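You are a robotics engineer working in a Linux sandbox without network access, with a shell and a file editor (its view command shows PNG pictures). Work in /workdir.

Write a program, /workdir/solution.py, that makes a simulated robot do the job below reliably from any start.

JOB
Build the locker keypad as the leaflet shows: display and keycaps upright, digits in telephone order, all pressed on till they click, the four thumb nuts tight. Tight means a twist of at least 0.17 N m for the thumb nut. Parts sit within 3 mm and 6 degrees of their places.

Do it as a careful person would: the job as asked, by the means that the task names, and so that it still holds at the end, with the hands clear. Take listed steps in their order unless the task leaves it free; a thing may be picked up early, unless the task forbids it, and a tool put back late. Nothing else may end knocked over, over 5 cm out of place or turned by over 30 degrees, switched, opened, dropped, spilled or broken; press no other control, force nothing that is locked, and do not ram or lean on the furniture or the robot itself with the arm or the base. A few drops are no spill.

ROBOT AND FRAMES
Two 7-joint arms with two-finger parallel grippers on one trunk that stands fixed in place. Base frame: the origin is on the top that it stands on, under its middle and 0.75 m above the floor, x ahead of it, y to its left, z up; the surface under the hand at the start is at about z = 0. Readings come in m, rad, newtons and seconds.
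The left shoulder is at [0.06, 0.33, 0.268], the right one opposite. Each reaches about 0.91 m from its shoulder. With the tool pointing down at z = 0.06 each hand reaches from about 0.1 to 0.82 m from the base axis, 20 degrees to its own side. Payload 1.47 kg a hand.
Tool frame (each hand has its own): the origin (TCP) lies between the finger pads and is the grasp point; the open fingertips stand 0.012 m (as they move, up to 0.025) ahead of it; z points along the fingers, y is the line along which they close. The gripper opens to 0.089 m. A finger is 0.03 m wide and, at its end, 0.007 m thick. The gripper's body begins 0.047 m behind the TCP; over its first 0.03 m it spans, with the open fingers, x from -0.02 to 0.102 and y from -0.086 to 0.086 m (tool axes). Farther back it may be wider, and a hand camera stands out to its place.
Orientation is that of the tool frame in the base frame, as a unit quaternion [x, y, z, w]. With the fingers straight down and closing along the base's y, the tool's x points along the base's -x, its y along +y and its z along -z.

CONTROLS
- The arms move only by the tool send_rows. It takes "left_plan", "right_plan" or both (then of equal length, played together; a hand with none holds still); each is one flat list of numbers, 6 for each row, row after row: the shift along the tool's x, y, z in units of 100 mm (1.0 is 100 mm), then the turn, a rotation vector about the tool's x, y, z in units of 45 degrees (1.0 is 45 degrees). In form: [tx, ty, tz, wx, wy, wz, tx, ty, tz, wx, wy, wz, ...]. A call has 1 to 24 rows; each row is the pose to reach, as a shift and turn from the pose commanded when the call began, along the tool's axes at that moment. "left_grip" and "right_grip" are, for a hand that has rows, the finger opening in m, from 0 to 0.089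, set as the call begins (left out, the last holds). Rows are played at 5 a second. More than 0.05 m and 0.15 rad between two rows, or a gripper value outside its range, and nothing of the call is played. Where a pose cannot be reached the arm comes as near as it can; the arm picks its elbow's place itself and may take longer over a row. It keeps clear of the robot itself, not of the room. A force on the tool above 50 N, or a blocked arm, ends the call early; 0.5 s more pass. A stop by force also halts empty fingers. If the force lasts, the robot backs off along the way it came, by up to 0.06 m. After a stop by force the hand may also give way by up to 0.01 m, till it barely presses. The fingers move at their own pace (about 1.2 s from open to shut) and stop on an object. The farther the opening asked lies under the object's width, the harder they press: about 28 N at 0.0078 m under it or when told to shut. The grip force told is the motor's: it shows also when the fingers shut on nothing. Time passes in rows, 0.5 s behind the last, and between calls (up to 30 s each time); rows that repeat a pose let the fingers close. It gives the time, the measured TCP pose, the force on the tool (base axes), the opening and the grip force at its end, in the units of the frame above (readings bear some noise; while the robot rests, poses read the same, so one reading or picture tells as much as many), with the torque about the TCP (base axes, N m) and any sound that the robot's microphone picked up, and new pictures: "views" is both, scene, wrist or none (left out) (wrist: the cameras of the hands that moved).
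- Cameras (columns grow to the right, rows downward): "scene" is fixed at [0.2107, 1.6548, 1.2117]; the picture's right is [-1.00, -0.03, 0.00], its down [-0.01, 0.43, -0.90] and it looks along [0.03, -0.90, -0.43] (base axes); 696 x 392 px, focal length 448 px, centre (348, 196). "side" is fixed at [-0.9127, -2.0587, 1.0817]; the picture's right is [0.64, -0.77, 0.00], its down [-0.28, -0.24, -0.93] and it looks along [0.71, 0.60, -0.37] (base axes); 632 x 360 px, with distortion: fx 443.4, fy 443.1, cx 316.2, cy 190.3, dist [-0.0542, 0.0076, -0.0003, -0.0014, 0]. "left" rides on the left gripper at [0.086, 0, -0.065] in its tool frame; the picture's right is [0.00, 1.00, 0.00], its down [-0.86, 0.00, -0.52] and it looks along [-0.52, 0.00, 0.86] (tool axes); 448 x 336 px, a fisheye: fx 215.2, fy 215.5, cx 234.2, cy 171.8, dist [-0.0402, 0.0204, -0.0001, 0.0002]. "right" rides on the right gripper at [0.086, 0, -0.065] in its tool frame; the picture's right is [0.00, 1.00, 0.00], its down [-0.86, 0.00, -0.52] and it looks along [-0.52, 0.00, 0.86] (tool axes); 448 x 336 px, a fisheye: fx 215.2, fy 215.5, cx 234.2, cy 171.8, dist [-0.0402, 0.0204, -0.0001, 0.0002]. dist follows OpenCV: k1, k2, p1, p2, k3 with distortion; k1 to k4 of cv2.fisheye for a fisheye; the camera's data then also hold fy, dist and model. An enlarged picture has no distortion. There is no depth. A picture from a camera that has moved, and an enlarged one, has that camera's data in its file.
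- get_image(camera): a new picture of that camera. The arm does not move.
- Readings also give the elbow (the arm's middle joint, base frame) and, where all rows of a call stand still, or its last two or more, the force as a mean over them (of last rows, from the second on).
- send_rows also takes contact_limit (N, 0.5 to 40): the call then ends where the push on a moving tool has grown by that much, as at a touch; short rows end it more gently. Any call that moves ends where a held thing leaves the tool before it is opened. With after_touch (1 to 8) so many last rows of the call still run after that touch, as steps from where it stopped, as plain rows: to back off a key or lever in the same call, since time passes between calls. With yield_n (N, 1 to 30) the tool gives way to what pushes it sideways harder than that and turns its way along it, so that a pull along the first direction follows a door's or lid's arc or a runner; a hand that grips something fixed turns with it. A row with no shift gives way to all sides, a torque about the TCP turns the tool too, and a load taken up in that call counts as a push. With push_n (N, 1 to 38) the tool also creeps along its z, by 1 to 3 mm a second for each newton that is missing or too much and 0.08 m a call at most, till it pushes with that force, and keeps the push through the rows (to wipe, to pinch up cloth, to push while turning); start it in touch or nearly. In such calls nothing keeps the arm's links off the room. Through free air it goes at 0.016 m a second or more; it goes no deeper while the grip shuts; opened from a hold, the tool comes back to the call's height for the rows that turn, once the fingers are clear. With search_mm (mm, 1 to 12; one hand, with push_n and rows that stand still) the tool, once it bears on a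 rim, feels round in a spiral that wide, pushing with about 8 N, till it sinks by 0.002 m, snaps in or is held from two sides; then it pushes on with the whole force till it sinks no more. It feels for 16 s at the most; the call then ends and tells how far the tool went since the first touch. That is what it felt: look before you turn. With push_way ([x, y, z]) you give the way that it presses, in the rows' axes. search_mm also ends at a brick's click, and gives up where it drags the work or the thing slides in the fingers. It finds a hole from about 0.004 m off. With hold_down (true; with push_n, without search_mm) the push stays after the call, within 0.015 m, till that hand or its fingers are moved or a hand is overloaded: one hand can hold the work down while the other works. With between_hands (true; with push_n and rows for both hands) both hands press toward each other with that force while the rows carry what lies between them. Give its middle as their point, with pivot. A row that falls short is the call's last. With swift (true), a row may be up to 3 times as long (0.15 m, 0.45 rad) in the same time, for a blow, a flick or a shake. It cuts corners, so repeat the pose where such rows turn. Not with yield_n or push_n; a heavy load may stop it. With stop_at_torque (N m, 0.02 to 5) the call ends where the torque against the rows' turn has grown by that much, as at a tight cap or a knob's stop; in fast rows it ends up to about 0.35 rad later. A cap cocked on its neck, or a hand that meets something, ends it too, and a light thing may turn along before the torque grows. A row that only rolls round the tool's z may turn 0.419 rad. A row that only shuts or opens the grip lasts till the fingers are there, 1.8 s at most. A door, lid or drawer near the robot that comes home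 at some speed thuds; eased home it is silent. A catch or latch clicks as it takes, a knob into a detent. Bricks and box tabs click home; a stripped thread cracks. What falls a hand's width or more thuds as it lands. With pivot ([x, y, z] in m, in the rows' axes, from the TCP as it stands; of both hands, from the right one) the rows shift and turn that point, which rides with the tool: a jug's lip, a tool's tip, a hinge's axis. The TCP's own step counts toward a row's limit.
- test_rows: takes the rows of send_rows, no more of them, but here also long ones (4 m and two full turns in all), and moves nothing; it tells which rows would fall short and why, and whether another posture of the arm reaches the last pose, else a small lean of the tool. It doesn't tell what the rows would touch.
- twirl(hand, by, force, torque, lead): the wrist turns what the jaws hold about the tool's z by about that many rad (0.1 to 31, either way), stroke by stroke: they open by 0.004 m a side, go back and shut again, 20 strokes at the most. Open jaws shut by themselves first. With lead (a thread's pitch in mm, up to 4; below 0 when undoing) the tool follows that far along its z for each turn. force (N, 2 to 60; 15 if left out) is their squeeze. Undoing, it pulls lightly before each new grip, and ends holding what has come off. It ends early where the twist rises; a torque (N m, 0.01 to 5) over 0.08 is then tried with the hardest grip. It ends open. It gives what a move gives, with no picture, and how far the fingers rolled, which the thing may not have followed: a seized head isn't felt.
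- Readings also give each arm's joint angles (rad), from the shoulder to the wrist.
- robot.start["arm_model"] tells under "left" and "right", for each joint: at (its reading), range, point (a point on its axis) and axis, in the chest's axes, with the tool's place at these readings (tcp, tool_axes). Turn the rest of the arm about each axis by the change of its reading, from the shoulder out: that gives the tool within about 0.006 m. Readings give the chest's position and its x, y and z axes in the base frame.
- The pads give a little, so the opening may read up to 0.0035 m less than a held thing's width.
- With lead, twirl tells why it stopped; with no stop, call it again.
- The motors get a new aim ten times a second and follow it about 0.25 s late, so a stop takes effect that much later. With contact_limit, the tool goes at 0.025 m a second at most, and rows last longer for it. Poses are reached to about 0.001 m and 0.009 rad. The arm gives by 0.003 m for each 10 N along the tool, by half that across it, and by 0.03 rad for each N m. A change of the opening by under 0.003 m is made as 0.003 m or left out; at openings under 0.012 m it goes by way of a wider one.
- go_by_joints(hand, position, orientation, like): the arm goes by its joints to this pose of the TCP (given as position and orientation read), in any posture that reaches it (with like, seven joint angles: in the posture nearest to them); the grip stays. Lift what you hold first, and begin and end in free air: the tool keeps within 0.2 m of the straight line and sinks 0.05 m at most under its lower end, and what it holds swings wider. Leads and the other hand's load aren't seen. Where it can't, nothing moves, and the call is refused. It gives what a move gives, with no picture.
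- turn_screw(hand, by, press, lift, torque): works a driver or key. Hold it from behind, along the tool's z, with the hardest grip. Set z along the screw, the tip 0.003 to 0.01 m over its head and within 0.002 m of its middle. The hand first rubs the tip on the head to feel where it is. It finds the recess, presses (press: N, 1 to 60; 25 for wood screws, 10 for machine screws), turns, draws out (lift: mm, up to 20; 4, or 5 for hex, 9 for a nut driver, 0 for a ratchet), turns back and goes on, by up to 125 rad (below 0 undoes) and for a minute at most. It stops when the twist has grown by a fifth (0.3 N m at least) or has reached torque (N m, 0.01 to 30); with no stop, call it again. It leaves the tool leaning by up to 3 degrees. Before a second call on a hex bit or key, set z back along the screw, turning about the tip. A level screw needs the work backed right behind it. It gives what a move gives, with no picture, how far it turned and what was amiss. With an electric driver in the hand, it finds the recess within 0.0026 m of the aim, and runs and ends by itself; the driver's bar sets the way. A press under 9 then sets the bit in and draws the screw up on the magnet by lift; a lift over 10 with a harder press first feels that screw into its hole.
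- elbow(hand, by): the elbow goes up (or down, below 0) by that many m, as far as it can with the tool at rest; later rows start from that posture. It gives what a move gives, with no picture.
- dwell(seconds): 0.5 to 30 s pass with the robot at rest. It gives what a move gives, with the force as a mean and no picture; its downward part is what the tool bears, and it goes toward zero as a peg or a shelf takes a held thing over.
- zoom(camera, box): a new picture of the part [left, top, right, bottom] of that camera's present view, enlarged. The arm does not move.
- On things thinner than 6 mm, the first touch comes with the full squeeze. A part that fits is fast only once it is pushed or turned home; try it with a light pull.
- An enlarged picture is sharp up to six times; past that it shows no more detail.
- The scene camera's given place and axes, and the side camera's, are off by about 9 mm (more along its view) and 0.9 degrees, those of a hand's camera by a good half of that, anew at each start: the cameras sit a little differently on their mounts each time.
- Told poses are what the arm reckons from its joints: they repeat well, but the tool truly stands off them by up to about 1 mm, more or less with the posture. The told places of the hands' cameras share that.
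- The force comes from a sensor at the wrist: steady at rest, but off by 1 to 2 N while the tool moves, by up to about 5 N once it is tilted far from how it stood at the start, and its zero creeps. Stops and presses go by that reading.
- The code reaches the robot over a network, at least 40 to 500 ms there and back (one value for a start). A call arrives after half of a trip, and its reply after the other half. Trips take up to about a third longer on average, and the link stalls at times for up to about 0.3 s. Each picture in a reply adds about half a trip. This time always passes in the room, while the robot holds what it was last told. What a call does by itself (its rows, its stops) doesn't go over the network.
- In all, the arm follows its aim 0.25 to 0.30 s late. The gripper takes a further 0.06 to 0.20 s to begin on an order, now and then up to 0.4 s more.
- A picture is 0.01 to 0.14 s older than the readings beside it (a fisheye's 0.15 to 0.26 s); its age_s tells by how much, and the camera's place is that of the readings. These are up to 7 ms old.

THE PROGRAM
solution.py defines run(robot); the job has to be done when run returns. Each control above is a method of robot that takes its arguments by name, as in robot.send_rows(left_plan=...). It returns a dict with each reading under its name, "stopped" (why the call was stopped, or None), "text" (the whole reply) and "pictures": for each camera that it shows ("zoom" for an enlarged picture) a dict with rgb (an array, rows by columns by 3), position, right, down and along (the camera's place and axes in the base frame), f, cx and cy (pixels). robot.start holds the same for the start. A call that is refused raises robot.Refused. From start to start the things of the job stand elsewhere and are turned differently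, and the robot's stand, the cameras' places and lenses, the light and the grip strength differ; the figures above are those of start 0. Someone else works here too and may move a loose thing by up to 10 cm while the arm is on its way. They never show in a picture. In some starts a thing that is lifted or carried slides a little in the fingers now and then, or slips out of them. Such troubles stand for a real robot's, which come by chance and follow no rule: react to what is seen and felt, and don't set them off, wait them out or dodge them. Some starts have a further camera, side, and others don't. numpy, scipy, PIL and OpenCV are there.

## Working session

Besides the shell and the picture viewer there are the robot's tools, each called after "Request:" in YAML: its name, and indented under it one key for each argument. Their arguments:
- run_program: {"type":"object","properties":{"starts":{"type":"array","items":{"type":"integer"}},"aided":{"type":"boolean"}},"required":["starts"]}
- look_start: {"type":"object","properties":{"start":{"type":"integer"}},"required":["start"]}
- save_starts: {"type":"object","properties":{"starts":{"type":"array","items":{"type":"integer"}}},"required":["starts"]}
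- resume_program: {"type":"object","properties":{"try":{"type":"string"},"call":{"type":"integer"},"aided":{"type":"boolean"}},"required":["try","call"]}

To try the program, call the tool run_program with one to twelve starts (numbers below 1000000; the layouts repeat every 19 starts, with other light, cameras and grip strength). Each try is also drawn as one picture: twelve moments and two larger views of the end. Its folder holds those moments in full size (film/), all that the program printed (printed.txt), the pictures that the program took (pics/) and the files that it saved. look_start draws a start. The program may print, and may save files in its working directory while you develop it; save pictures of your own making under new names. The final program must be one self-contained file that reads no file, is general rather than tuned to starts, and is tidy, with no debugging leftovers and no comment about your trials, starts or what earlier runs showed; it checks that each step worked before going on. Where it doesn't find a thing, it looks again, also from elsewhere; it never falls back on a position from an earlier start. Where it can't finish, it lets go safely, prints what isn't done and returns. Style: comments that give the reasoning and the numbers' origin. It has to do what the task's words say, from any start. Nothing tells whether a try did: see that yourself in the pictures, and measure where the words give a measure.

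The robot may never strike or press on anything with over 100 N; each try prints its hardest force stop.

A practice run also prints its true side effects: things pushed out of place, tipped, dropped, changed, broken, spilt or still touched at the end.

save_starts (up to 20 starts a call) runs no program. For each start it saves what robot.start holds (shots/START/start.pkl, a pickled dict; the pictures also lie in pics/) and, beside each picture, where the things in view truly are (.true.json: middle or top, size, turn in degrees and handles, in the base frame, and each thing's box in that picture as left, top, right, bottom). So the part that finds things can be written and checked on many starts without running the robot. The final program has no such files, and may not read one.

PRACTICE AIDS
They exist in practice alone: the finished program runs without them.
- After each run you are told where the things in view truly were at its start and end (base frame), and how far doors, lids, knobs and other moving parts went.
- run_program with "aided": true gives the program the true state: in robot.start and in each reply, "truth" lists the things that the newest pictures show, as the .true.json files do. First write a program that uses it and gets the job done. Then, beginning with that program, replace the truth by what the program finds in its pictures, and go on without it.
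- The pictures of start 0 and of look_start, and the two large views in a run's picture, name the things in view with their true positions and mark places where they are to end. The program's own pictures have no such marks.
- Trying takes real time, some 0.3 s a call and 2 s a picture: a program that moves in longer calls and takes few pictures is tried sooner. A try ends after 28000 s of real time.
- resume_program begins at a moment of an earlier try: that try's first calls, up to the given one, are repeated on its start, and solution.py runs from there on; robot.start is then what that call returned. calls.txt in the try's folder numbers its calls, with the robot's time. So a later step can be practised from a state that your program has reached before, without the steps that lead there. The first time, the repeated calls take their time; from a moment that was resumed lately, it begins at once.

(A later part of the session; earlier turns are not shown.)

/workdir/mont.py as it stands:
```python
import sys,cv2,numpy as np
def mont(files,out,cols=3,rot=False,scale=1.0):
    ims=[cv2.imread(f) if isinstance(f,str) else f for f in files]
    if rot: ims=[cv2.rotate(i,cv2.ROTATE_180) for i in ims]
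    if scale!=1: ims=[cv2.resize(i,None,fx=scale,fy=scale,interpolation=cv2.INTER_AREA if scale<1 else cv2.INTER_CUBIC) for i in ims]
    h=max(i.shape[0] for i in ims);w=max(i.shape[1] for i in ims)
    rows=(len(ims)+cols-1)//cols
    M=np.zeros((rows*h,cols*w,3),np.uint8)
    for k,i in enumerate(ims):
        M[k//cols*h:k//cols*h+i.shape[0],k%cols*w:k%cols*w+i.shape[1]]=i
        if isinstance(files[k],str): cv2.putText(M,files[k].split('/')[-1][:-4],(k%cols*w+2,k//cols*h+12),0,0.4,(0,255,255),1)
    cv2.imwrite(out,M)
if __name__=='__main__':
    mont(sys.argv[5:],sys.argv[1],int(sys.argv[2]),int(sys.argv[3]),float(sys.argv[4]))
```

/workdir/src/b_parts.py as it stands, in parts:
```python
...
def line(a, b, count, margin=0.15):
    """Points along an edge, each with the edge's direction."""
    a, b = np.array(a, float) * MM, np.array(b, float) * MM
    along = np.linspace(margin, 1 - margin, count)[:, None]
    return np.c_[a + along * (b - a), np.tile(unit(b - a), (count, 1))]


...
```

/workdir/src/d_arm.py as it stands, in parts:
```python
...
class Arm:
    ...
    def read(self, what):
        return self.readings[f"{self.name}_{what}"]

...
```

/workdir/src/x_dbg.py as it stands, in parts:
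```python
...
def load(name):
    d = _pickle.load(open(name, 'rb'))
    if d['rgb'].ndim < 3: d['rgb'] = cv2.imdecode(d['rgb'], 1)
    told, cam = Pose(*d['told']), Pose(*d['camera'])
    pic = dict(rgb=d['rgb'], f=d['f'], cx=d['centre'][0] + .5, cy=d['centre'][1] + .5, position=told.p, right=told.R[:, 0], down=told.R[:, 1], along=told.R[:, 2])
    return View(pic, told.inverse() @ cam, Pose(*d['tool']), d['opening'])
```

Request:
run_program:
  starts: [19,21,24,28,30,31,33,34,35,36]
  aided: true

```text
start 19: the program ran to its end; ended at 142 s after 129 calls; force stops 0; side effects: none; picture: runs/028_start19/film.png
truly, at the start (base frame, m): grey keypad housing middle [0.331, -0.008, 0.032], turned 83.0 degrees; green circuit board middle [0.36, -0.21, 0.025], turned -90.0 degrees; front plate middle [0.37, 0.215, 0.035], turned -90.0 degrees; display middle [0.541, 0.369, 0.021], turned -131.0 degrees; thumb nut middle [0.183, 0.449, 0.008], turned 80.0 degrees; thumb nut middle [0.258, 0.369, 0.02], turned 10.0 degrees; thumb nut middle [0.344, 0.328, 0.02], turned 161.0 degrees; thumb nut middle [0.333, 0.429, 0.02], turned -45.0 degrees; one keycap middle [0.373, -0.412, 0.02], turned -75.0 degrees; two keycap middle [0.229, -0.49, 0.014], turned 40.0 degrees; three keycap middle [0.539, -0.465, 0.02], turned -111.0 degrees; four keycap middle [0.188, -0.181, 0.015], turned -85.0 degrees; five keycap middle [0.534, -0.397, 0.02], turned -163.0 degrees; six keycap middle [0.311, -0.443, 0.02], turned -4.0 degrees; seven keycap middle [0.21, -0.435, 0.02], turned 119.0 degrees; eight keycap middle [0.544, -0.311, 0.02], turned 40.0 degrees
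truly, at the end (base frame, m): grey keypad housing middle [0.331, -0.008, 0.032], turned 83.0 degrees; green circuit board middle [0.36, -0.21, 0.025], turned -90.0 degrees; front plate middle [0.37, 0.215, 0.035], turned -90.0 degrees; display middle [0.541, 0.369, 0.021], turned -131.0 degrees; thumb nut middle [0.183, 0.449, 0.008], turned 80.0 degrees; thumb nut middle [0.258, 0.369, 0.02], turned 10.0 degrees; thumb nut middle [0.344, 0.328, 0.02], turned 161.0 degrees; thumb nut middle [0.333, 0.429, 0.02], turned -45.0 degrees; one keycap middle [0.373, -0.412, 0.02], turned -75.0 degrees; two keycap middle [0.229, -0.49, 0.014], turned 40.0 degrees; three keycap middle [0.539, -0.465, 0.02], turned -111.0 degrees; four keycap middle [0.188, -0.181, 0.015], turned -85.0 degrees; five keycap middle [0.534, -0.397, 0.02], turned -163.0 degrees; six keycap middle [0.311, -0.443, 0.02], turned -4.0 degrees; seven keycap middle [0.21, -0.435, 0.02], turned 119.0 degrees; eight keycap middle [0.544, -0.311, 0.02], turned 40.0 degrees

start 21: the program ran to its end; ended at 141 s after 127 calls; force stops 0; side effects: none; picture: runs/028_start21/film.png
truly, at the start (base frame, m): grey keypad housing middle [0.37, 0.08, 0.032], turned -90.0 degrees; green circuit board middle [0.36, -0.11, 0.025], turned -90.0 degrees; front plate middle [0.37, 0.315, 0.035], turned -90.0 degrees; display middle [0.524, 0.542, 0.019], turned -141.0 degrees; thumb nut middle [0.19, 0.301, 0.01], turned 89.0 degrees; thumb nut middle [0.184, 0.361, 0.008], turned 61.0 degrees; thumb nut middle [0.308, 0.201, 0.02], turned -113.0 degrees; thumb nut middle [0.213, 0.452, 0.02], turned 76.0 degrees; one keycap middle [0.428, -0.294, 0.02], turned -41.0 degrees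; two keycap middle [0.171, -0.187, 0.008], turned 175.0 degrees; three keycap middle [0.543, -0.238, 0.02], turned 63.0 degrees; four keycap middle [0.249, -0.388, 0.008], turned 94.0 degrees; five keycap middle [0.436, -0.361, 0.02], turned 168.0 degrees; six keycap middle [0.306, -0.378, 0.017], turned 19.0 degrees; seven keycap middle [0.168, 0.034, 0.008], turned -52.0 degrees; eight keycap middle [0.49, -0.303, 0.02], turned -77.0 degrees
truly, at the end (base frame, m): grey keypad housing middle [0.37, 0.08, 0.032], turned -90.0 degrees; green circuit board middle [0.36, -0.11, 0.025], turned -90.0 degrees; front plate middle [0.37, 0.315, 0.035], turned -90.0 degrees; display middle [0.524, 0.542, 0.019], turned -141.0 degrees; thumb nut middle [0.19, 0.301, 0.01], turned 89.0 degrees; thumb nut middle [0.184, 0.361, 0.008], turned 61.0 degrees; thumb nut middle [0.308, 0.201, 0.02], turned -113.0 degrees; thumb nut middle [0.213, 0.452, 0.02], turned 76.0 degrees; one keycap middle [0.428, -0.294, 0.02], turned -41.0 degrees; two keycap middle [0.171, -0.187, 0.008], turned 175.0 degrees; three keycap middle [0.543, -0.238, 0.02], turned 63.0 degrees; four keycap middle [0.249, -0.388, 0.008], turned 94.0 degrees; five keycap middle [0.436, -0.361, 0.02], turned 168.0 degrees; six keycap middle [0.306, -0.378, 0.017], turned 19.0 degrees; seven keycap middle [0.168, 0.034, 0.008], turned -52.0 degrees; eight keycap middle [0.49, -0.303, 0.02], turned -77.0 degrees

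start 24: the program ran to its end; ended at 161 s after 128 calls; force stops 0; side effects: none; picture: runs/028_start24/film.png
truly, at the start (base frame, m): grey keypad housing middle [0.37, 0.08, 0.032], turned -90.0 degrees; green circuit board middle [0.36, -0.11, 0.025], turned -90.0 degrees; front plate middle [0.37, 0.315, 0.035], turned -90.0 degrees; display middle [0.488, 0.436, 0.021], turned -5.0 degrees; thumb nut middle [0.168, 0.499, 0.008], turned -119.0 degrees; thumb nut middle [0.326, 0.494, 0.02], turned 82.0 degrees; thumb nut middle [0.177, 0.255, 0.012], turned 88.0 degrees; thumb nut middle [0.169, 0.427, 0.008], turned -38.0 degrees; one keycap middle [0.397, -0.335, 0.02], turned 124.0 degrees; two keycap middle [0.311, -0.384, 0.014], turned -173.0 degrees; three keycap middle [0.558, -0.353, 0.02], turned 71.0 degrees; four keycap middle [0.249, -0.215, 0.02], turned -145.0 degrees; five keycap middle [0.489, -0.327, 0.02], turned 0.0 degrees; six keycap middle [0.179, 0.048, 0.008], turned 24.0 degrees; seven keycap middle [0.168, -0.22, 0.008], turned 173.0 degrees; eight keycap middle [0.524, -0.232, 0.02], turned -29.0 degrees
truly, at the end (base frame, m): grey keypad housing middle [0.37, 0.08, 0.032], turned -90.0 degrees; green circuit board middle [0.36, -0.11, 0.025], turned -90.0 degrees; front plate middle [0.37, 0.315, 0.035], turned -90.0 degrees; display middle [0.488, 0.436, 0.021], turned -5.0 degrees; thumb nut middle [0.168, 0.499, 0.008], turned -119.0 degrees; thumb nut middle [0.326, 0.494, 0.02], turned 82.0 degrees; thumb nut middle [0.177, 0.255, 0.012], turned 88.0 degrees; thumb nut middle [0.169, 0.427, 0.008], turned -38.0 degrees; one keycap middle [0.397, -0.335, 0.02], turned 124.0 degrees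; two keycap middle [0.311, -0.384, 0.014], turned -173.0 degrees; three keycap middle [0.558, -0.353, 0.02], turned 71.0 degrees; four keycap middle [0.249, -0.215, 0.02], turned -145.0 degrees; five keycap middle [0.489, -0.327, 0.02], turned 0.0 degrees; six keycap middle [0.179, 0.048, 0.008], turned 24.0 degrees; seven keycap middle [0.168, -0.22, 0.008], turned 173.0 degrees; eight keycap middle [0.524, -0.232, 0.02], turned -29.0 degrees

start 28: the program ran to its end; ended at 185 s after 129 calls; force stops 0; side effects: none; picture: runs/028_start28/film.png
truly, at the start (base frame, m): grey keypad housing middle [0.37, 0.08, 0.032], turned -90.0 degrees; green circuit board middle [0.36, -0.11, 0.025], turned -90.0 degrees; front plate middle [0.37, 0.315, 0.035], turned -90.0 degrees; display middle [0.516, 0.478, 0.021], turned -119.0 degrees; thumb nut middle [0.166, 0.224, 0.008], turned 170.0 degrees; thumb nut middle [0.181, 0.271, 0.008], turned -88.0 degrees; thumb nut middle [0.27, 0.523, 0.02], turned -82.0 degrees; thumb nut middle [0.19, 0.501, 0.012], turned -64.0 degrees; one keycap middle [0.542, -0.382, 0.014], turned 90.0 degrees; two keycap middle [0.174, -0.367, 0.008], turned 108.0 degrees; three keycap middle [0.557, -0.173, 0.02], turned -114.0 degrees; four keycap middle [0.256, -0.382, 0.016], turned -111.0 degrees; five keycap middle [0.47, -0.285, 0.02], turned 76.0 degrees; six keycap middle [0.165, 0.025, 0.008], turned -173.0 degrees; seven keycap middle [0.206, -0.231, 0.02], turned 160.0 degrees; eight keycap middle [0.55, -0.313, 0.02], turned -41.0 degrees
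truly, at the end (base frame, m): grey keypad housing middle [0.37, 0.08, 0.032], turned -90.0 degrees; green circuit board middle [0.36, -0.11, 0.025], turned -90.0 degrees; front plate middle [0.37, 0.315, 0.035], turned -90.0 degrees; display middle [0.516, 0.478, 0.021], turned -119.0 degrees; thumb nut middle [0.166, 0.224, 0.008], turned 170.0 degrees; thumb nut middle [0.181, 0.271, 0.008], turned -88.0 degrees; thumb nut middle [0.27, 0.523, 0.02], turned -82.0 degrees; thumb nut middle [0.19, 0.501, 0.012], turned -64.0 degrees; one keycap middle [0.542, -0.382, 0.014], turned 90.0 degrees; two keycap middle [0.174, -0.367, 0.008], turned 108.0 degrees; three keycap middle [0.557, -0.173, 0.02], turned -114.0 degrees; four keycap middle [0.256, -0.382, 0.016], turned -111.0 degrees; five keycap middle [0.47, -0.285, 0.02], turned 76.0 degrees; six keycap middle [0.165, 0.025, 0.008], turned -173.0 degrees; seven keycap middle [0.206, -0.231, 0.02], turned 160.0 degrees; eight keycap middle [0.55, -0.313, 0.02], turned -41.0 degrees

start 30: the program ran to its end; ended at 146 s after 132 calls; force stops 0; side effects: none; picture: runs/028_start30/film.png
truly, at the start (base frame, m): grey keypad housing middle [0.37, 0.08, 0.032], turned -90.0 degrees; green circuit board middle [0.36, -0.11, 0.025], turned -90.0 degrees; front plate middle [0.37, 0.315, 0.035], turned -90.0 degrees; display middle [0.521, 0.477, 0.021], turned 21.0 degrees; thumb nut middle [0.21, 0.431, 0.02], turned -153.0 degrees; thumb nut middle [0.296, 0.546, 0.008], turned 144.0 degrees; thumb nut middle [0.325, 0.449, 0.02], turned 116.0 degrees; one keycap middle [0.557, -0.281, 0.02], turned 25.0 degrees; two keycap middle [0.184, -0.208, 0.015], turned -137.0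 degrees; three keycap middle [0.509, -0.173, 0.02], turned -177.0 degrees; four keycap middle [0.205, -0.274, 0.02], turned -157.0 degrees; five keycap middle [0.5, -0.365, 0.02], turned -172.0 degrees; six keycap middle [0.257, -0.326, 0.02], turned -80.0 degrees; seven keycap middle [0.321, -0.305, 0.02], turned -144.0 degrees; eight keycap middle [0.403, -0.39, 0.008], turned 117.0 degrees; nine keycap middle [0.401, -0.263, 0.02], turned 61.0 degrees
truly, at the end (base frame, m): grey keypad housing middle [0.37, 0.08, 0.032], turned -90.0 degrees; green circuit board middle [0.36, -0.11, 0.025], turned -90.0 degrees; front plate middle [0.37, 0.315, 0.035], turned -90.0 degrees; display middle [0.521, 0.477, 0.021], turned 21.0 degrees; thumb nut middle [0.21, 0.431, 0.02], turned -153.0 degrees; thumb nut middle [0.296, 0.546, 0.008], turned 144.0 degrees; thumb nut middle [0.325, 0.449, 0.02], turned 116.0 degrees; one keycap middle [0.557, -0.281, 0.02], turned 25.0 degrees; two keycap middle [0.184, -0.208, 0.015], turned -137.0 degrees; three keycap middle [0.509, -0.173, 0.02], turned -177.0 degrees; four keycap middle [0.205, -0.274, 0.02], turned -157.0 degrees; five keycap middle [0.5, -0.365, 0.02], turned -172.0 degrees; six keycap middle [0.257, -0.326, 0.02], turned -80.0 degrees; seven keycap middle [0.321, -0.305, 0.02], turned -144.0 degrees; eight keycap middle [0.403, -0.39, 0.008], turned 117.0 degrees; nine keycap middle [0.401, -0.263, 0.02], turned 61.0 degrees

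start 31: the program ran to its end; ended at 145 s after 119 calls; force stops 0; side effects: none; picture: runs/028_start31/film.png
truly, at the start (base frame, m): grey keypad housing middle [0.37, 0.18, 0.032], turned -90.0 degrees; green circuit board middle [0.36, -0.01, 0.025], turned -90.0 degrees; front plate middle [0.37, 0.415, 0.035], turned -90.0 degrees; display middle [0.513, 0.644, 0.018], turned 117.0 degrees; thumb nut middle [0.177, 0.36, 0.008], turned 25.0 degrees; thumb nut middle [0.17, 0.61, 0.008], turned -118.0 degrees; thumb nut middle [0.184, 0.453, 0.008], turned -22.0 degrees; thumb nut middle [0.281, 0.595, 0.02], turned 66.0 degrees; one keycap middle [0.465, -0.121, 0.02], turned -48.0 degrees; two keycap middle [0.188, -0.059, 0.015], turned 93.0 degrees; three keycap middle [0.57, -0.063, 0.02], turned 147.0 degrees; four keycap middle [0.282, -0.195, 0.02], turned -6.0 degrees; five keycap middle [0.474, -0.289, 0.008], turned 94.0 degrees; six keycap middle [0.169, 0.13, 0.008], turned 94.0 degrees; seven keycap middle [0.264, -0.135, 0.02], turned -41.0 degrees; eight keycap middle [0.517, -0.129, 0.02], turned 115.0 degrees
truly, at the end (base frame, m): grey keypad housing middle [0.37, 0.18, 0.032], turned -90.0 degrees; green circuit board middle [0.36, -0.01, 0.025], turned -90.0 degrees; front plate middle [0.37, 0.415, 0.035], turned -90.0 degrees; display middle [0.513, 0.644, 0.018], turned 117.0 degrees; thumb nut middle [0.177, 0.36, 0.008], turned 25.0 degrees; thumb nut middle [0.17, 0.61, 0.008], turned -118.0 degrees; thumb nut middle [0.184, 0.453, 0.008], turned -22.0 degrees; thumb nut middle [0.281, 0.595, 0.02], turned 66.0 degrees; one keycap middle [0.465, -0.121, 0.02], turned -48.0 degrees; two keycap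 middle [0.188, -0.059, 0.015], turned 93.0 degrees; three keycap middle [0.57, -0.063, 0.02], turned 147.0 degrees; four keycap middle [0.282, -0.195, 0.02], turned -6.0 degrees; five keycap middle [0.474, -0.289, 0.008], turned 94.0 degrees; six keycap middle [0.169, 0.13, 0.008], turned 94.0 degrees; seven keycap middle [0.264, -0.135, 0.02], turned -41.0 degrees; eight keycap middle [0.517, -0.129, 0.02], turned 115.0 degrees

start 33: the program ran to its end; ended at 156 s after 129 calls; force stops 0; side effects: none; picture: runs/028_start33/film.png
truly, at the start (base frame, m): grey keypad housing middle [0.37, -0.02, 0.032], turned -90.0 degrees; green circuit board middle [0.36, -0.21, 0.025], turned -90.0 degrees; front plate middle [0.37, 0.215, 0.035], turned -90.0 degrees; display middle [0.385, 0.432, 0.021], turned -98.0 degrees; thumb nut middle [0.166, 0.188, 0.008], turned 139.0 degrees; thumb nut middle [0.178, 0.138, 0.008], turned 119.0 degrees; thumb nut middle [0.202, 0.369, 0.02], turned 2.0 degrees; thumb nut middle [0.332, 0.344, 0.02], turned 111.0 degrees; one keycap middle [0.555, -0.35, 0.02], turned -103.0 degrees; two keycap middle [0.284, -0.391, 0.02], turned 171.0 degrees; three keycap middle [0.514, -0.446, 0.02], turned 83.0 degrees; four keycap middle [0.177, -0.419, 0.014], turned 81.0 degrees; five keycap middle [0.382, -0.316, 0.02], turned -61.0 degrees; six keycap middle [0.215, -0.319, 0.02], turned 48.0 degrees; seven keycap middle [0.328, -0.325, 0.02], turned -87.0 degrees; eight keycap middle [0.489, -0.38, 0.02], turned 79.0 degrees
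truly, at the end (base frame, m): grey keypad housing middle [0.37, -0.02, 0.032], turned -90.0 degrees; green circuit board middle [0.36, -0.21, 0.025], turned -90.0 degrees; front plate middle [0.37, 0.215, 0.035], turned -90.0 degrees; display middle [0.385, 0.432, 0.021], turned -98.0 degrees; thumb nut middle [0.166, 0.188, 0.008], turned 139.0 degrees; thumb nut middle [0.178, 0.138, 0.008], turned 119.0 degrees; thumb nut middle [0.202, 0.369, 0.02], turned 2.0 degrees; thumb nut middle [0.332, 0.344, 0.02], turned 111.0 degrees; one keycap middle [0.555, -0.35, 0.02], turned -103.0 degrees; two keycap middle [0.284, -0.391, 0.02], turned 171.0 degrees; three keycap middle [0.514, -0.446, 0.02], turned 83.0 degrees; four keycap middle [0.177, -0.419, 0.014], turned 81.0 degrees; five keycap middle [0.382, -0.316, 0.02], turned -61.0 degrees; six keycap middle [0.215, -0.319, 0.02], turned 48.0 degrees; seven keycap middle [0.328, -0.325, 0.02], turned -87.0 degrees; eight keycap middle [0.489, -0.38, 0.02], turned 79.0 degrees

start 34: the program ran to its end; ended at 142 s after 128 calls; force stops 0; side effects: none; picture: runs/028_start34/film.png
truly, at the start (base frame, m): grey keypad housing middle [0.37, -0.07, 0.032], turned -90.0 degrees; green circuit board middle [0.36, -0.26, 0.025], turned -90.0 degrees; front plate middle [0.37, 0.165, 0.035], turned -90.0 degrees; display middle [0.505, 0.362, 0.021], turned 107.0 degrees; thumb nut middle [0.19, 0.316, 0.01], turned 143.0 degrees; thumb nut middle [0.166, 0.226, 0.008], turned 163.0 degrees; thumb nut middle [0.264, 0.349, 0.02], turned -150.0 degrees; thumb nut middle [0.171, 0.377, 0.008], turned 166.0 degrees; one keycap middle [0.527, -0.467, 0.02], turned -173.0 degrees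; two keycap middle [0.242, -0.362, 0.02], turned 169.0 degrees; three keycap middle [0.403, -0.47, 0.02], turned 78.0 degrees; four keycap middle [0.17, -0.438, 0.008], turned 105.0 degrees; five keycap middle [0.525, -0.317, 0.02], turned -178.0 degrees; six keycap middle [0.293, -0.374, 0.02], turned 92.0 degrees; seven keycap middle [0.19, -0.277, 0.015], turned 93.0 degrees; eight keycap middle [0.544, -0.516, 0.02], turned -119.0 degrees
truly, at the end (base frame, m): grey keypad housing middle [0.37, -0.07, 0.032], turned -90.0 degrees; green circuit board middle [0.36, -0.26, 0.025], turned -90.0 degrees; front plate middle [0.37, 0.165, 0.035], turned -90.0 degrees; display middle [0.505, 0.362, 0.021], turned 107.0 degrees; thumb nut middle [0.19, 0.316, 0.01], turned 143.0 degrees; thumb nut middle [0.166, 0.226, 0.008], turned 163.0 degrees; thumb nut middle [0.264, 0.349, 0.02], turned -150.0 degrees; thumb nut middle [0.171, 0.377, 0.008], turned 166.0 degrees; one keycap middle [0.527, -0.467, 0.02], turned -173.0 degrees; two keycap middle [0.242, -0.362, 0.02], turned 169.0 degrees; three keycap middle [0.403, -0.47, 0.02], turned 78.0 degrees; four keycap middle [0.17, -0.438, 0.008], turned 105.0 degrees; five keycap middle [0.525, -0.317, 0.02], turned -178.0 degrees; six keycap middle [0.293, -0.374, 0.02], turned 92.0 degrees; seven keycap middle [0.19, -0.277, 0.015], turned 93.0 degrees; eight keycap middle [0.544, -0.516, 0.02], turned -119.0 degrees

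start 35: the program ran to its end; ended at 162 s after 124 calls; force stops 0; side effects: none; picture: runs/028_start35/film.png
truly, at the start (base frame, m): grey keypad housing middle [0.37, 0.18, 0.032], turned -90.0 degrees; green circuit board middle [0.36, -0.01, 0.025], turned -90.0 degrees; front plate middle [0.37, 0.415, 0.035], turned -90.0 degrees; display middle [0.485, 0.583, 0.021], turned 9.0 degrees; thumb nut middle [0.183, 0.516, 0.008], turned 128.0 degrees; thumb nut middle [0.209, 0.666, 0.008], turned 0.0 degrees; thumb nut middle [0.167, 0.446, 0.008], turned 55.0 degrees; thumb nut middle [0.267, 0.644, 0.008], turned -84.0 degrees; one keycap middle [0.444, -0.168, 0.02], turned -156.0 degrees; two keycap middle [0.235, -0.156, 0.02], turned 89.0 degrees; three keycap middle [0.559, -0.194, 0.02], turned -6.0 degrees; four keycap middle [0.169, -0.264, 0.008], turned -81.0 degrees; five keycap middle [0.404, -0.223, 0.02], turned 56.0 degrees; six keycap middle [0.186, -0.065, 0.015], turned 167.0 degrees; seven keycap middle [0.344, -0.181, 0.02], turned 32.0 degrees; eight keycap middle [0.534, -0.142, 0.02], turned -116.0 degrees
truly, at the end (base frame, m): grey keypad housing middle [0.37, 0.18, 0.032], turned -90.0 degrees; green circuit board middle [0.36, -0.01, 0.025], turned -90.0 degrees; front plate middle [0.37, 0.415, 0.035], turned -90.0 degrees; display middle [0.485, 0.583, 0.021], turned 9.0 degrees; thumb nut middle [0.183, 0.516, 0.008], turned 128.0 degrees; thumb nut middle [0.209, 0.666, 0.008], turned 0.0 degrees; thumb nut middle [0.167, 0.446, 0.008], turned 55.0 degrees; thumb nut middle [0.267, 0.644, 0.008], turned -84.0 degrees; one keycap middle [0.444, -0.168, 0.02], turned -156.0 degrees;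 two keycap middle [0.235, -0.156, 0.02], turned 89.0 degrees; three keycap middle [0.559, -0.194, 0.02], turned -6.0 degrees; four keycap middle [0.169, -0.264, 0.008], turned -81.0 degrees; five keycap middle [0.404, -0.223, 0.02], turned 56.0 degrees; six keycap middle [0.186, -0.065, 0.015], turned 167.0 degrees; seven keycap middle [0.344, -0.181, 0.02], turned 32.0 degrees; eight keycap middle [0.534, -0.142, 0.02], turned -116.0 degrees

start 36: the program ran to its end; ended at 196 s after 127 calls; force stops 0; side effects: none; picture: runs/028_start36/film.png
truly, at the start (base frame, m): grey keypad housing middle [0.37, 0.08, 0.032], turned -90.0 degrees; green circuit board middle [0.36, -0.11, 0.025], turned -90.0 degrees; front plate middle [0.37, 0.315, 0.035], turned -90.0 degrees; display middle [0.425, 0.54, 0.019], turned 109.0 degrees; thumb nut middle [0.278, 0.545, 0.008], turned -40.0 degrees; thumb nut middle [0.206, 0.488, 0.02], turned -175.0 degrees; thumb nut middle [0.323, 0.486, 0.02], turned 135.0 degrees; thumb nut middle [0.207, 0.433, 0.02], turned 61.0 degrees; one keycap middle [0.545, -0.331, 0.02], turned -59.0 degrees; two keycap middle [0.19, -0.312, 0.015], turned -1.0 degrees; three keycap middle [0.377, -0.3, 0.02], turned -115.0 degrees; four keycap middle [0.179, -0.147, 0.008], turned 93.0 degrees; five keycap middle [0.536, -0.17, 0.02], turned 74.0 degrees; six keycap middle [0.18, -0.073, 0.014], turned -108.0 degrees; seven keycap middle [0.31, -0.266, 0.02], turned -136.0 degrees; eight keycap middle [0.478, -0.341, 0.02], turned 69.0 degrees
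truly, at the end (base frame, m): grey keypad housing middle [0.37, 0.08, 0.032], turned -90.0 degrees; green circuit board middle [0.36, -0.11, 0.025], turned -90.0 degrees; front plate middle [0.37, 0.315, 0.035], turned -90.0 degrees; display middle [0.425, 0.54, 0.019], turned 109.0 degrees; thumb nut middle [0.278, 0.545, 0.008], turned -40.0 degrees; thumb nut middle [0.206, 0.488, 0.02], turned -175.0 degrees; thumb nut middle [0.323, 0.486, 0.02], turned 135.0 degrees; thumb nut middle [0.207, 0.433, 0.02], turned 61.0 degrees; one keycap middle [0.545, -0.331, 0.02], turned -59.0 degrees; two keycap middle [0.19, -0.312, 0.015], turned -1.0 degrees; three keycap middle [0.377, -0.3, 0.02], turned -115.0 degrees; four keycap middle [0.179, -0.147, 0.008], turned 93.0 degrees; five keycap middle [0.536, -0.17, 0.02], turned 74.0 degrees; six keycap middle [0.18, -0.073, 0.014], turned -108.0 degrees; seven keycap middle [0.31, -0.266, 0.02], turned -136.0 degrees; eight keycap middle [0.478, -0.341, 0.02], turned 69.0 degrees
```

```bash
cd /workdir; grep -h -v done runs/028_start*/log.txt | cut -c1-170 | head -50; cat runs/028_start28/log.txt | cut -c1-150; cat > lib.py <<'E'
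import glob,json,sys,time
exec(''.join(open(f).read() for f in sorted(glob.glob('/workdir/src/[a-w]_*.py')))+open('/workdir/src/x_dbg.py').read())
from mont import mont
def views(run,pat): return [load(f) for f in sorted(glob.glob(f'/workdir/runs/{run}/v*_{pat}.pkl'))]
RUNS=[d.split('/')[-1] for d in sorted(glob.glob('/workdir/runs/028_*'))]
def meta(run): return json.load(open(f'/workdir/runs/{run}/meta.json'))
E
python3 - <<'E'
from lib import *
ims=[]
for r in RUNS[:3]:
    vs=views(r,'*_survey'); ims+=[cv2.resize(v.rgb[:,:,::-1],(330,330),interpolation=cv2.INTER_AREA) for v in vs]; print([(v.rgb.shape,round(v.f)) for v in vs[:3]])
mont(ims[:20],'v/m.png',5)
E
```

```text
[0.07, 0.315, 0.5649] [0.07, 0.315, 0.5649] None 9.7
[-0.0381, -0.2941, 0.547] [-0.0381, -0.2941, 0.547] None 72.5
[0.092, 0.3099, 0.5629] [0.092, 0.3099, 0.5629] None 4.2
[-0.0722, -0.492, 0.4801] [-0.0861, -0.3559, 0.5262] None 66.7
[0.0459, 0.3479, 0.565] [0.0459, 0.3479, 0.565] None 4.5
[-0.0851, -0.4329, 0.5069] [-0.0868, -0.372, 0.5231] None 78.0
[0.0448, 0.3543, 0.5642] [0.0448, 0.3543, 0.5642] None 4.6
[-0.08, -0.462, 0.4951] [-0.0819, -0.3189, 0.5288] None 83.4
[0.085, 0.313, 0.5641] [0.085, 0.313, 0.5641] None 4.2
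[-0.072, -0.493, 0.4789] [-0.087, -0.371, 0.524] None 66.9
[0.014, 0.389, 0.5561] [0.014, 0.389, 0.5561] None 4.3
[-0.0661, -0.423, 0.5211] [-0.075, -0.3921, 0.526] None 74.8
three keycap [ 0.57 -0.06  0.02] FAILED -180 18 0.23 0 [-0.0589, -0.3661, 0.539] 125.1 193 3
[0.138, 0.2751, 0.55] [0.138, 0.2751, 0.55] None 4.7
[-0.0839, -0.4781, 0.483] [-0.0629, -0.3491, 0.5391] None 79.0
[0.068, 0.316, 0.5651] [0.068, 0.316, 0.5651] None 9.8
[-0.0378, -0.344, 0.549] [-0.0211, -0.3151, 0.554] None 73.5
[0.017, 0.41, 0.5519] [0.0032, 0.3742, 0.5569] None 4.9
[-0.074, -0.395, 0.5261] [-0.074, -0.395, 0.5261] None 76.0
[0.0189, 0.383, 0.5583] [0.0189, 0.383, 0.5583] None 5.0
[-0.0871, -0.4061, 0.5159] [-0.0801, -0.316, 0.5299] None 94.3
[0.0448, 0.3543, 0.5642] [0.0448, 0.3543, 0.5642] None 4.6
thumb nut [0.17 0.22 0.01] done -120 18 0.19 1 [-0.041, 0.353, 0.547] 47.0 69 2
thumb nut [0.18 0.27 0.01] done 0 18 0.23 1 [-0.032, 0.352, 0.5498] 54.4 80 2
display [0.52 0.48 0.02] done 0 0 0.19 0 [0.1721, 0.3442, 0.5441] 63.2 92 2
thumb nut [0.27 0.52 0.02] done 0 0 0.19 1 [-0.048, 0.335, 0.5449] 71.9 104 2
thumb nut [0.19 0.5  0.01] done -40 0 0.19 1 [-0.1671, 0.2859, 0.4559] 79.0 115 2
[-0.08, -0.462, 0.4951] [-0.0819, -0.3189, 0.5288] None 83.4
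six keycap [0.17 0.03 0.01] done 20 0 0.19 0 [-0.1429, -0.2448, 0.469] 120.3 175 3
seven keycap [ 0.21 -0.23  0.02] done 80 18 0.19 1 [-0.034, -0.3059, 0.5491] 129.4 188 3
three keycap [ 0.56 -0.17  0.02] done 160 18 0.23 0 [0.096, -0.3092, 0.5628] 143.3 205 3
five keycap [ 0.47 -0.28  0.02] done -20 0 0.19 0 [0.0968, -0.321, 0.5632] 151.6 216 3
eight keycap [ 0.55 -0.31  0.02] done 0 18 0.19 0 [0.1178, -0.325, 0.5601] 158.2 226 3
one keycap [ 0.54 -0.38  0.01] done -40 0 0.19 0 [0.166, -0.3511, 0.5457] 166.1 236 4
four keycap [ 0.26 -0.38  0.02] done 0 0 0.19 1 [-0.1391, -0.2581, 0.478] 173.6 245 4
two keycap [ 0.17 -0.37  0.01] done -120 18 0.23 1 [-0.0071, -0.1769, 0.514] 184.3 258 4
[((448, 448, 3), 476), ((448, 448, 3), 476), ((448, 448, 3), 477)]
[((448, 448, 3), 477), ((448, 448, 3), 476), ((448, 448, 3), 477)]
[((448, 448, 3), 474), ((448, 448, 3), 474), ((448, 448, 3), 472)]
```

View /workdir/v/m.png

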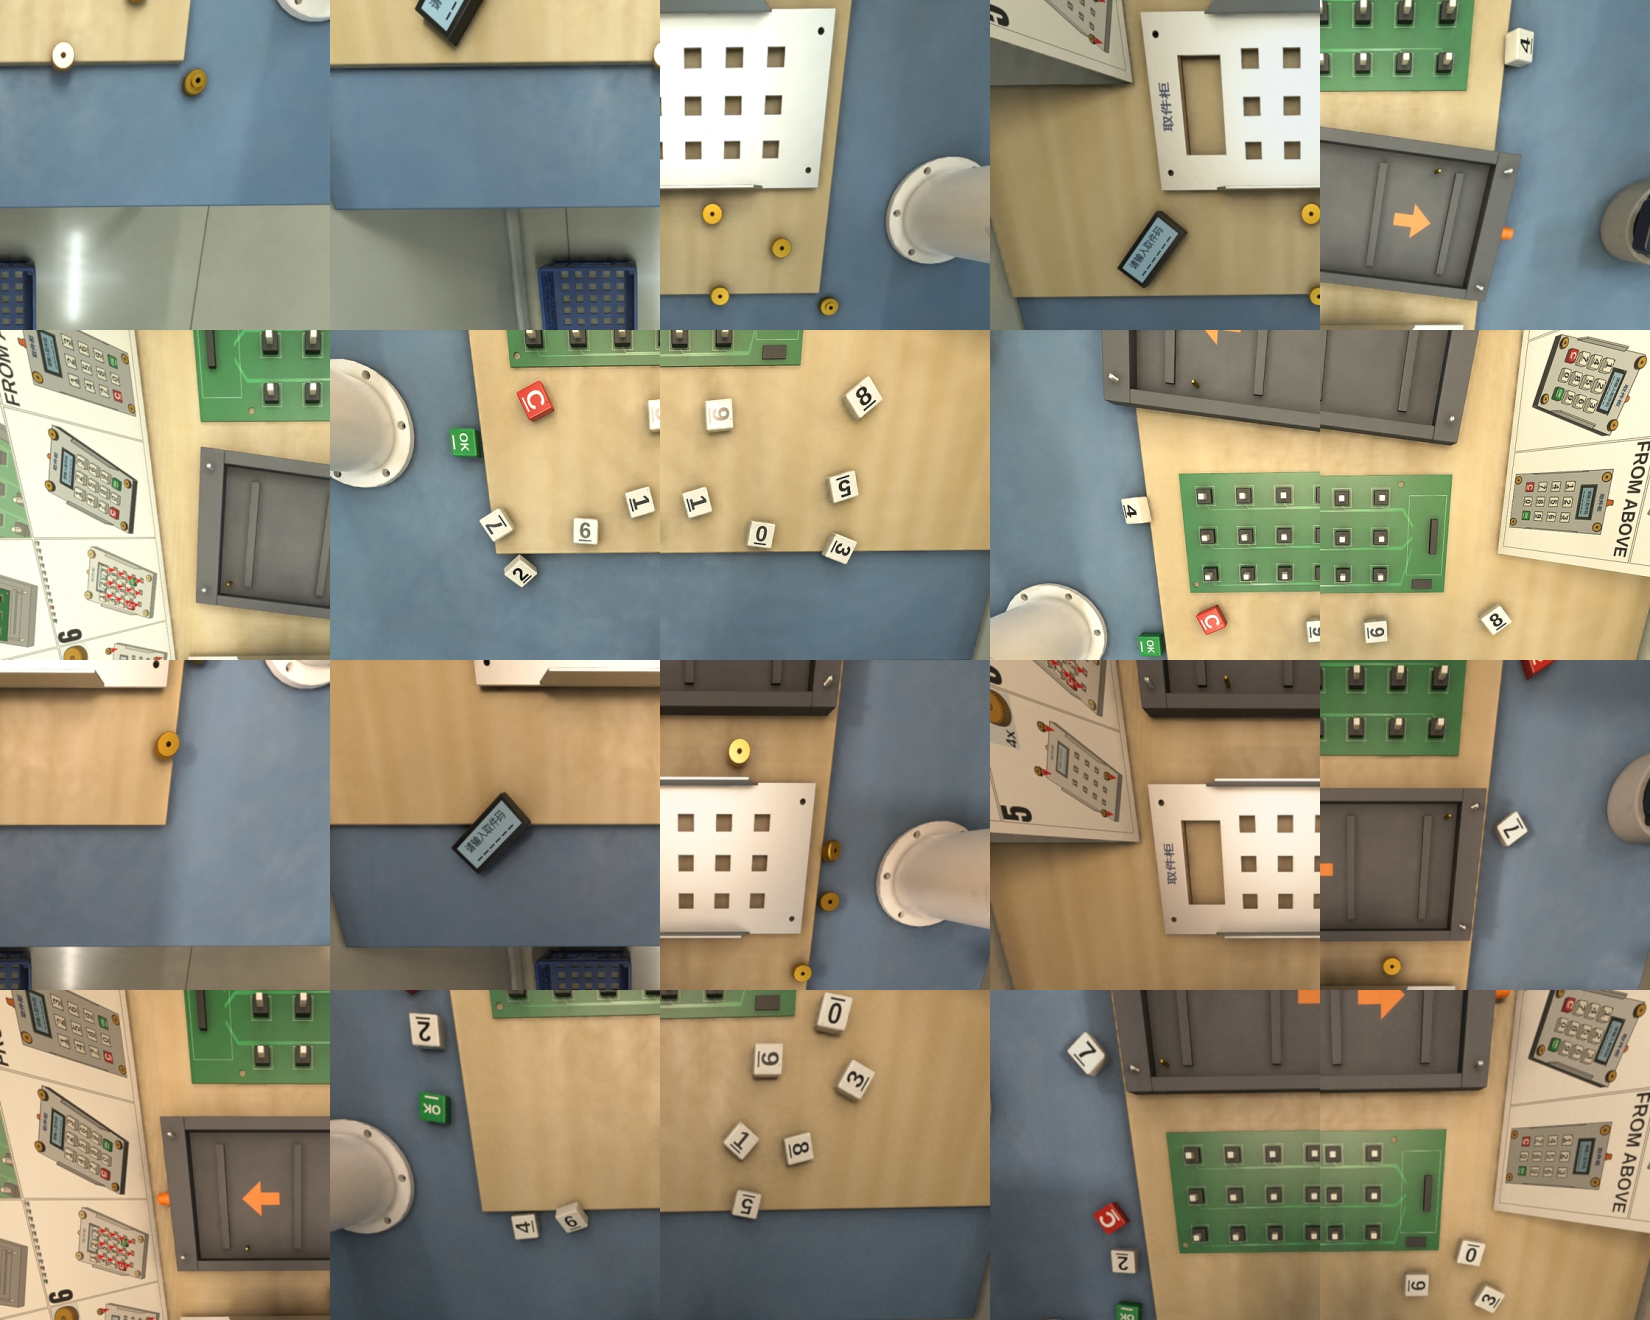

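```bash
cd /workdir; python3 - <<'E'
from lib import *
ims=[]
for r in RUNS:
    for m in meta(r)['meta']:
        t=m.get('truth')
        if t and t['tilt']>0 and ('thumb' in t['name'] or t['tilt'] in (90,33,36,20,13)):
            im=cv2.resize(load(f'runs/{r}/'+m['name']).rgb[:,:,::-1],(200,200),interpolation=cv2.INTER_AREA)
            cv2.putText(im,r[-2:]+' T%d'%t['tilt'],(2,12),0,0.4,(0,255,255),1); ims.append(im)
print(len(ims)); mont(ims[:54],'v/m.png',9)
print([ (r,[t['name'] for t in meta(r)['truth']].__len__()) for r in RUNS])
E
```

```text
42
[('028_start19', 16), ('028_start21', 16), ('028_start24', 16), ('028_start28', 16), ('028_start30', 17), ('028_start31', 16), ('028_start33', 16), ('028_start34', 16), ('028_start35', 16), ('028_start36', 16)]
```

View /workdir/v/m.png

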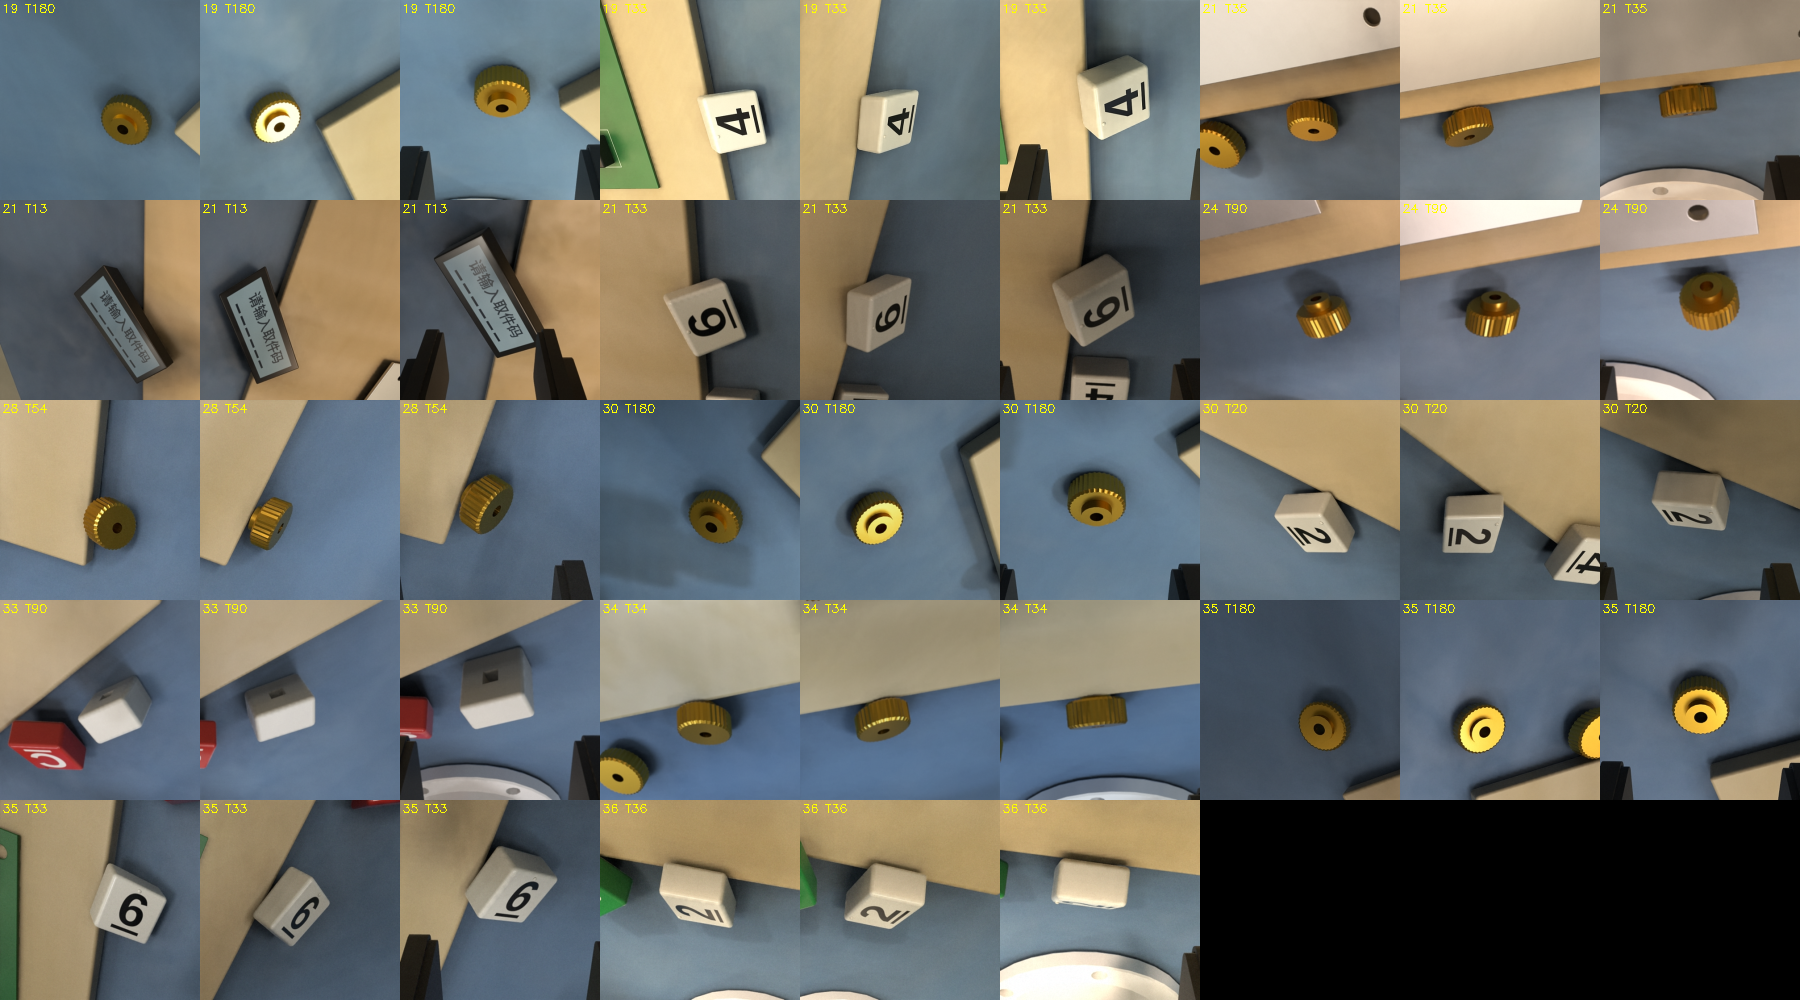

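```bash
cd /workdir; python3 - <<'E'
from lib import *
def tint(view):
    log=np.log(cv2.GaussianBlur(view.image,(0,0),1.2)+6)
    return np.dstack([log[...,0]-log[...,2], log[...,1]-(log[...,0]+log[...,2])/2, log.mean(2)])
ims=[]
for r,ks in (('028_start19',(0,2,6)),('028_start21',(1,2,6)),('028_start28',(2,3,6)),('028_start34',(2,6,7))):
    vs=views(r,'*_survey')
    for k in ks:
        T=tint(vs[k])
        H=np.histogram2d(T[...,1].ravel(),T[...,0].ravel(),bins=(224,448),range=((-0.8,0.8),(-1,2.2)))[0][::-1]
        h=cv2.applyColorMap(np.clip(np.log1p(H)*40,0,255).astype(np.uint8),cv2.COLORMAP_INFERNO)
        for u in (-0.5,0,0.5,1,1.5): cv2.line(h,(int((u+1)*140),0),(int((u+1)*140),224),(90,90,90) if u else (200,200,200),1)
        cv2.line(h,(0,112),(448,112),(200,200,200),1)
        ims.append(np.hstack([cv2.resize(vs[k].rgb[:,:,::-1],(224,224),interpolation=cv2.INTER_AREA),h]))
mont(ims,'v/m.png',3,scale=0.9)
E
```

```text
(no output)
```

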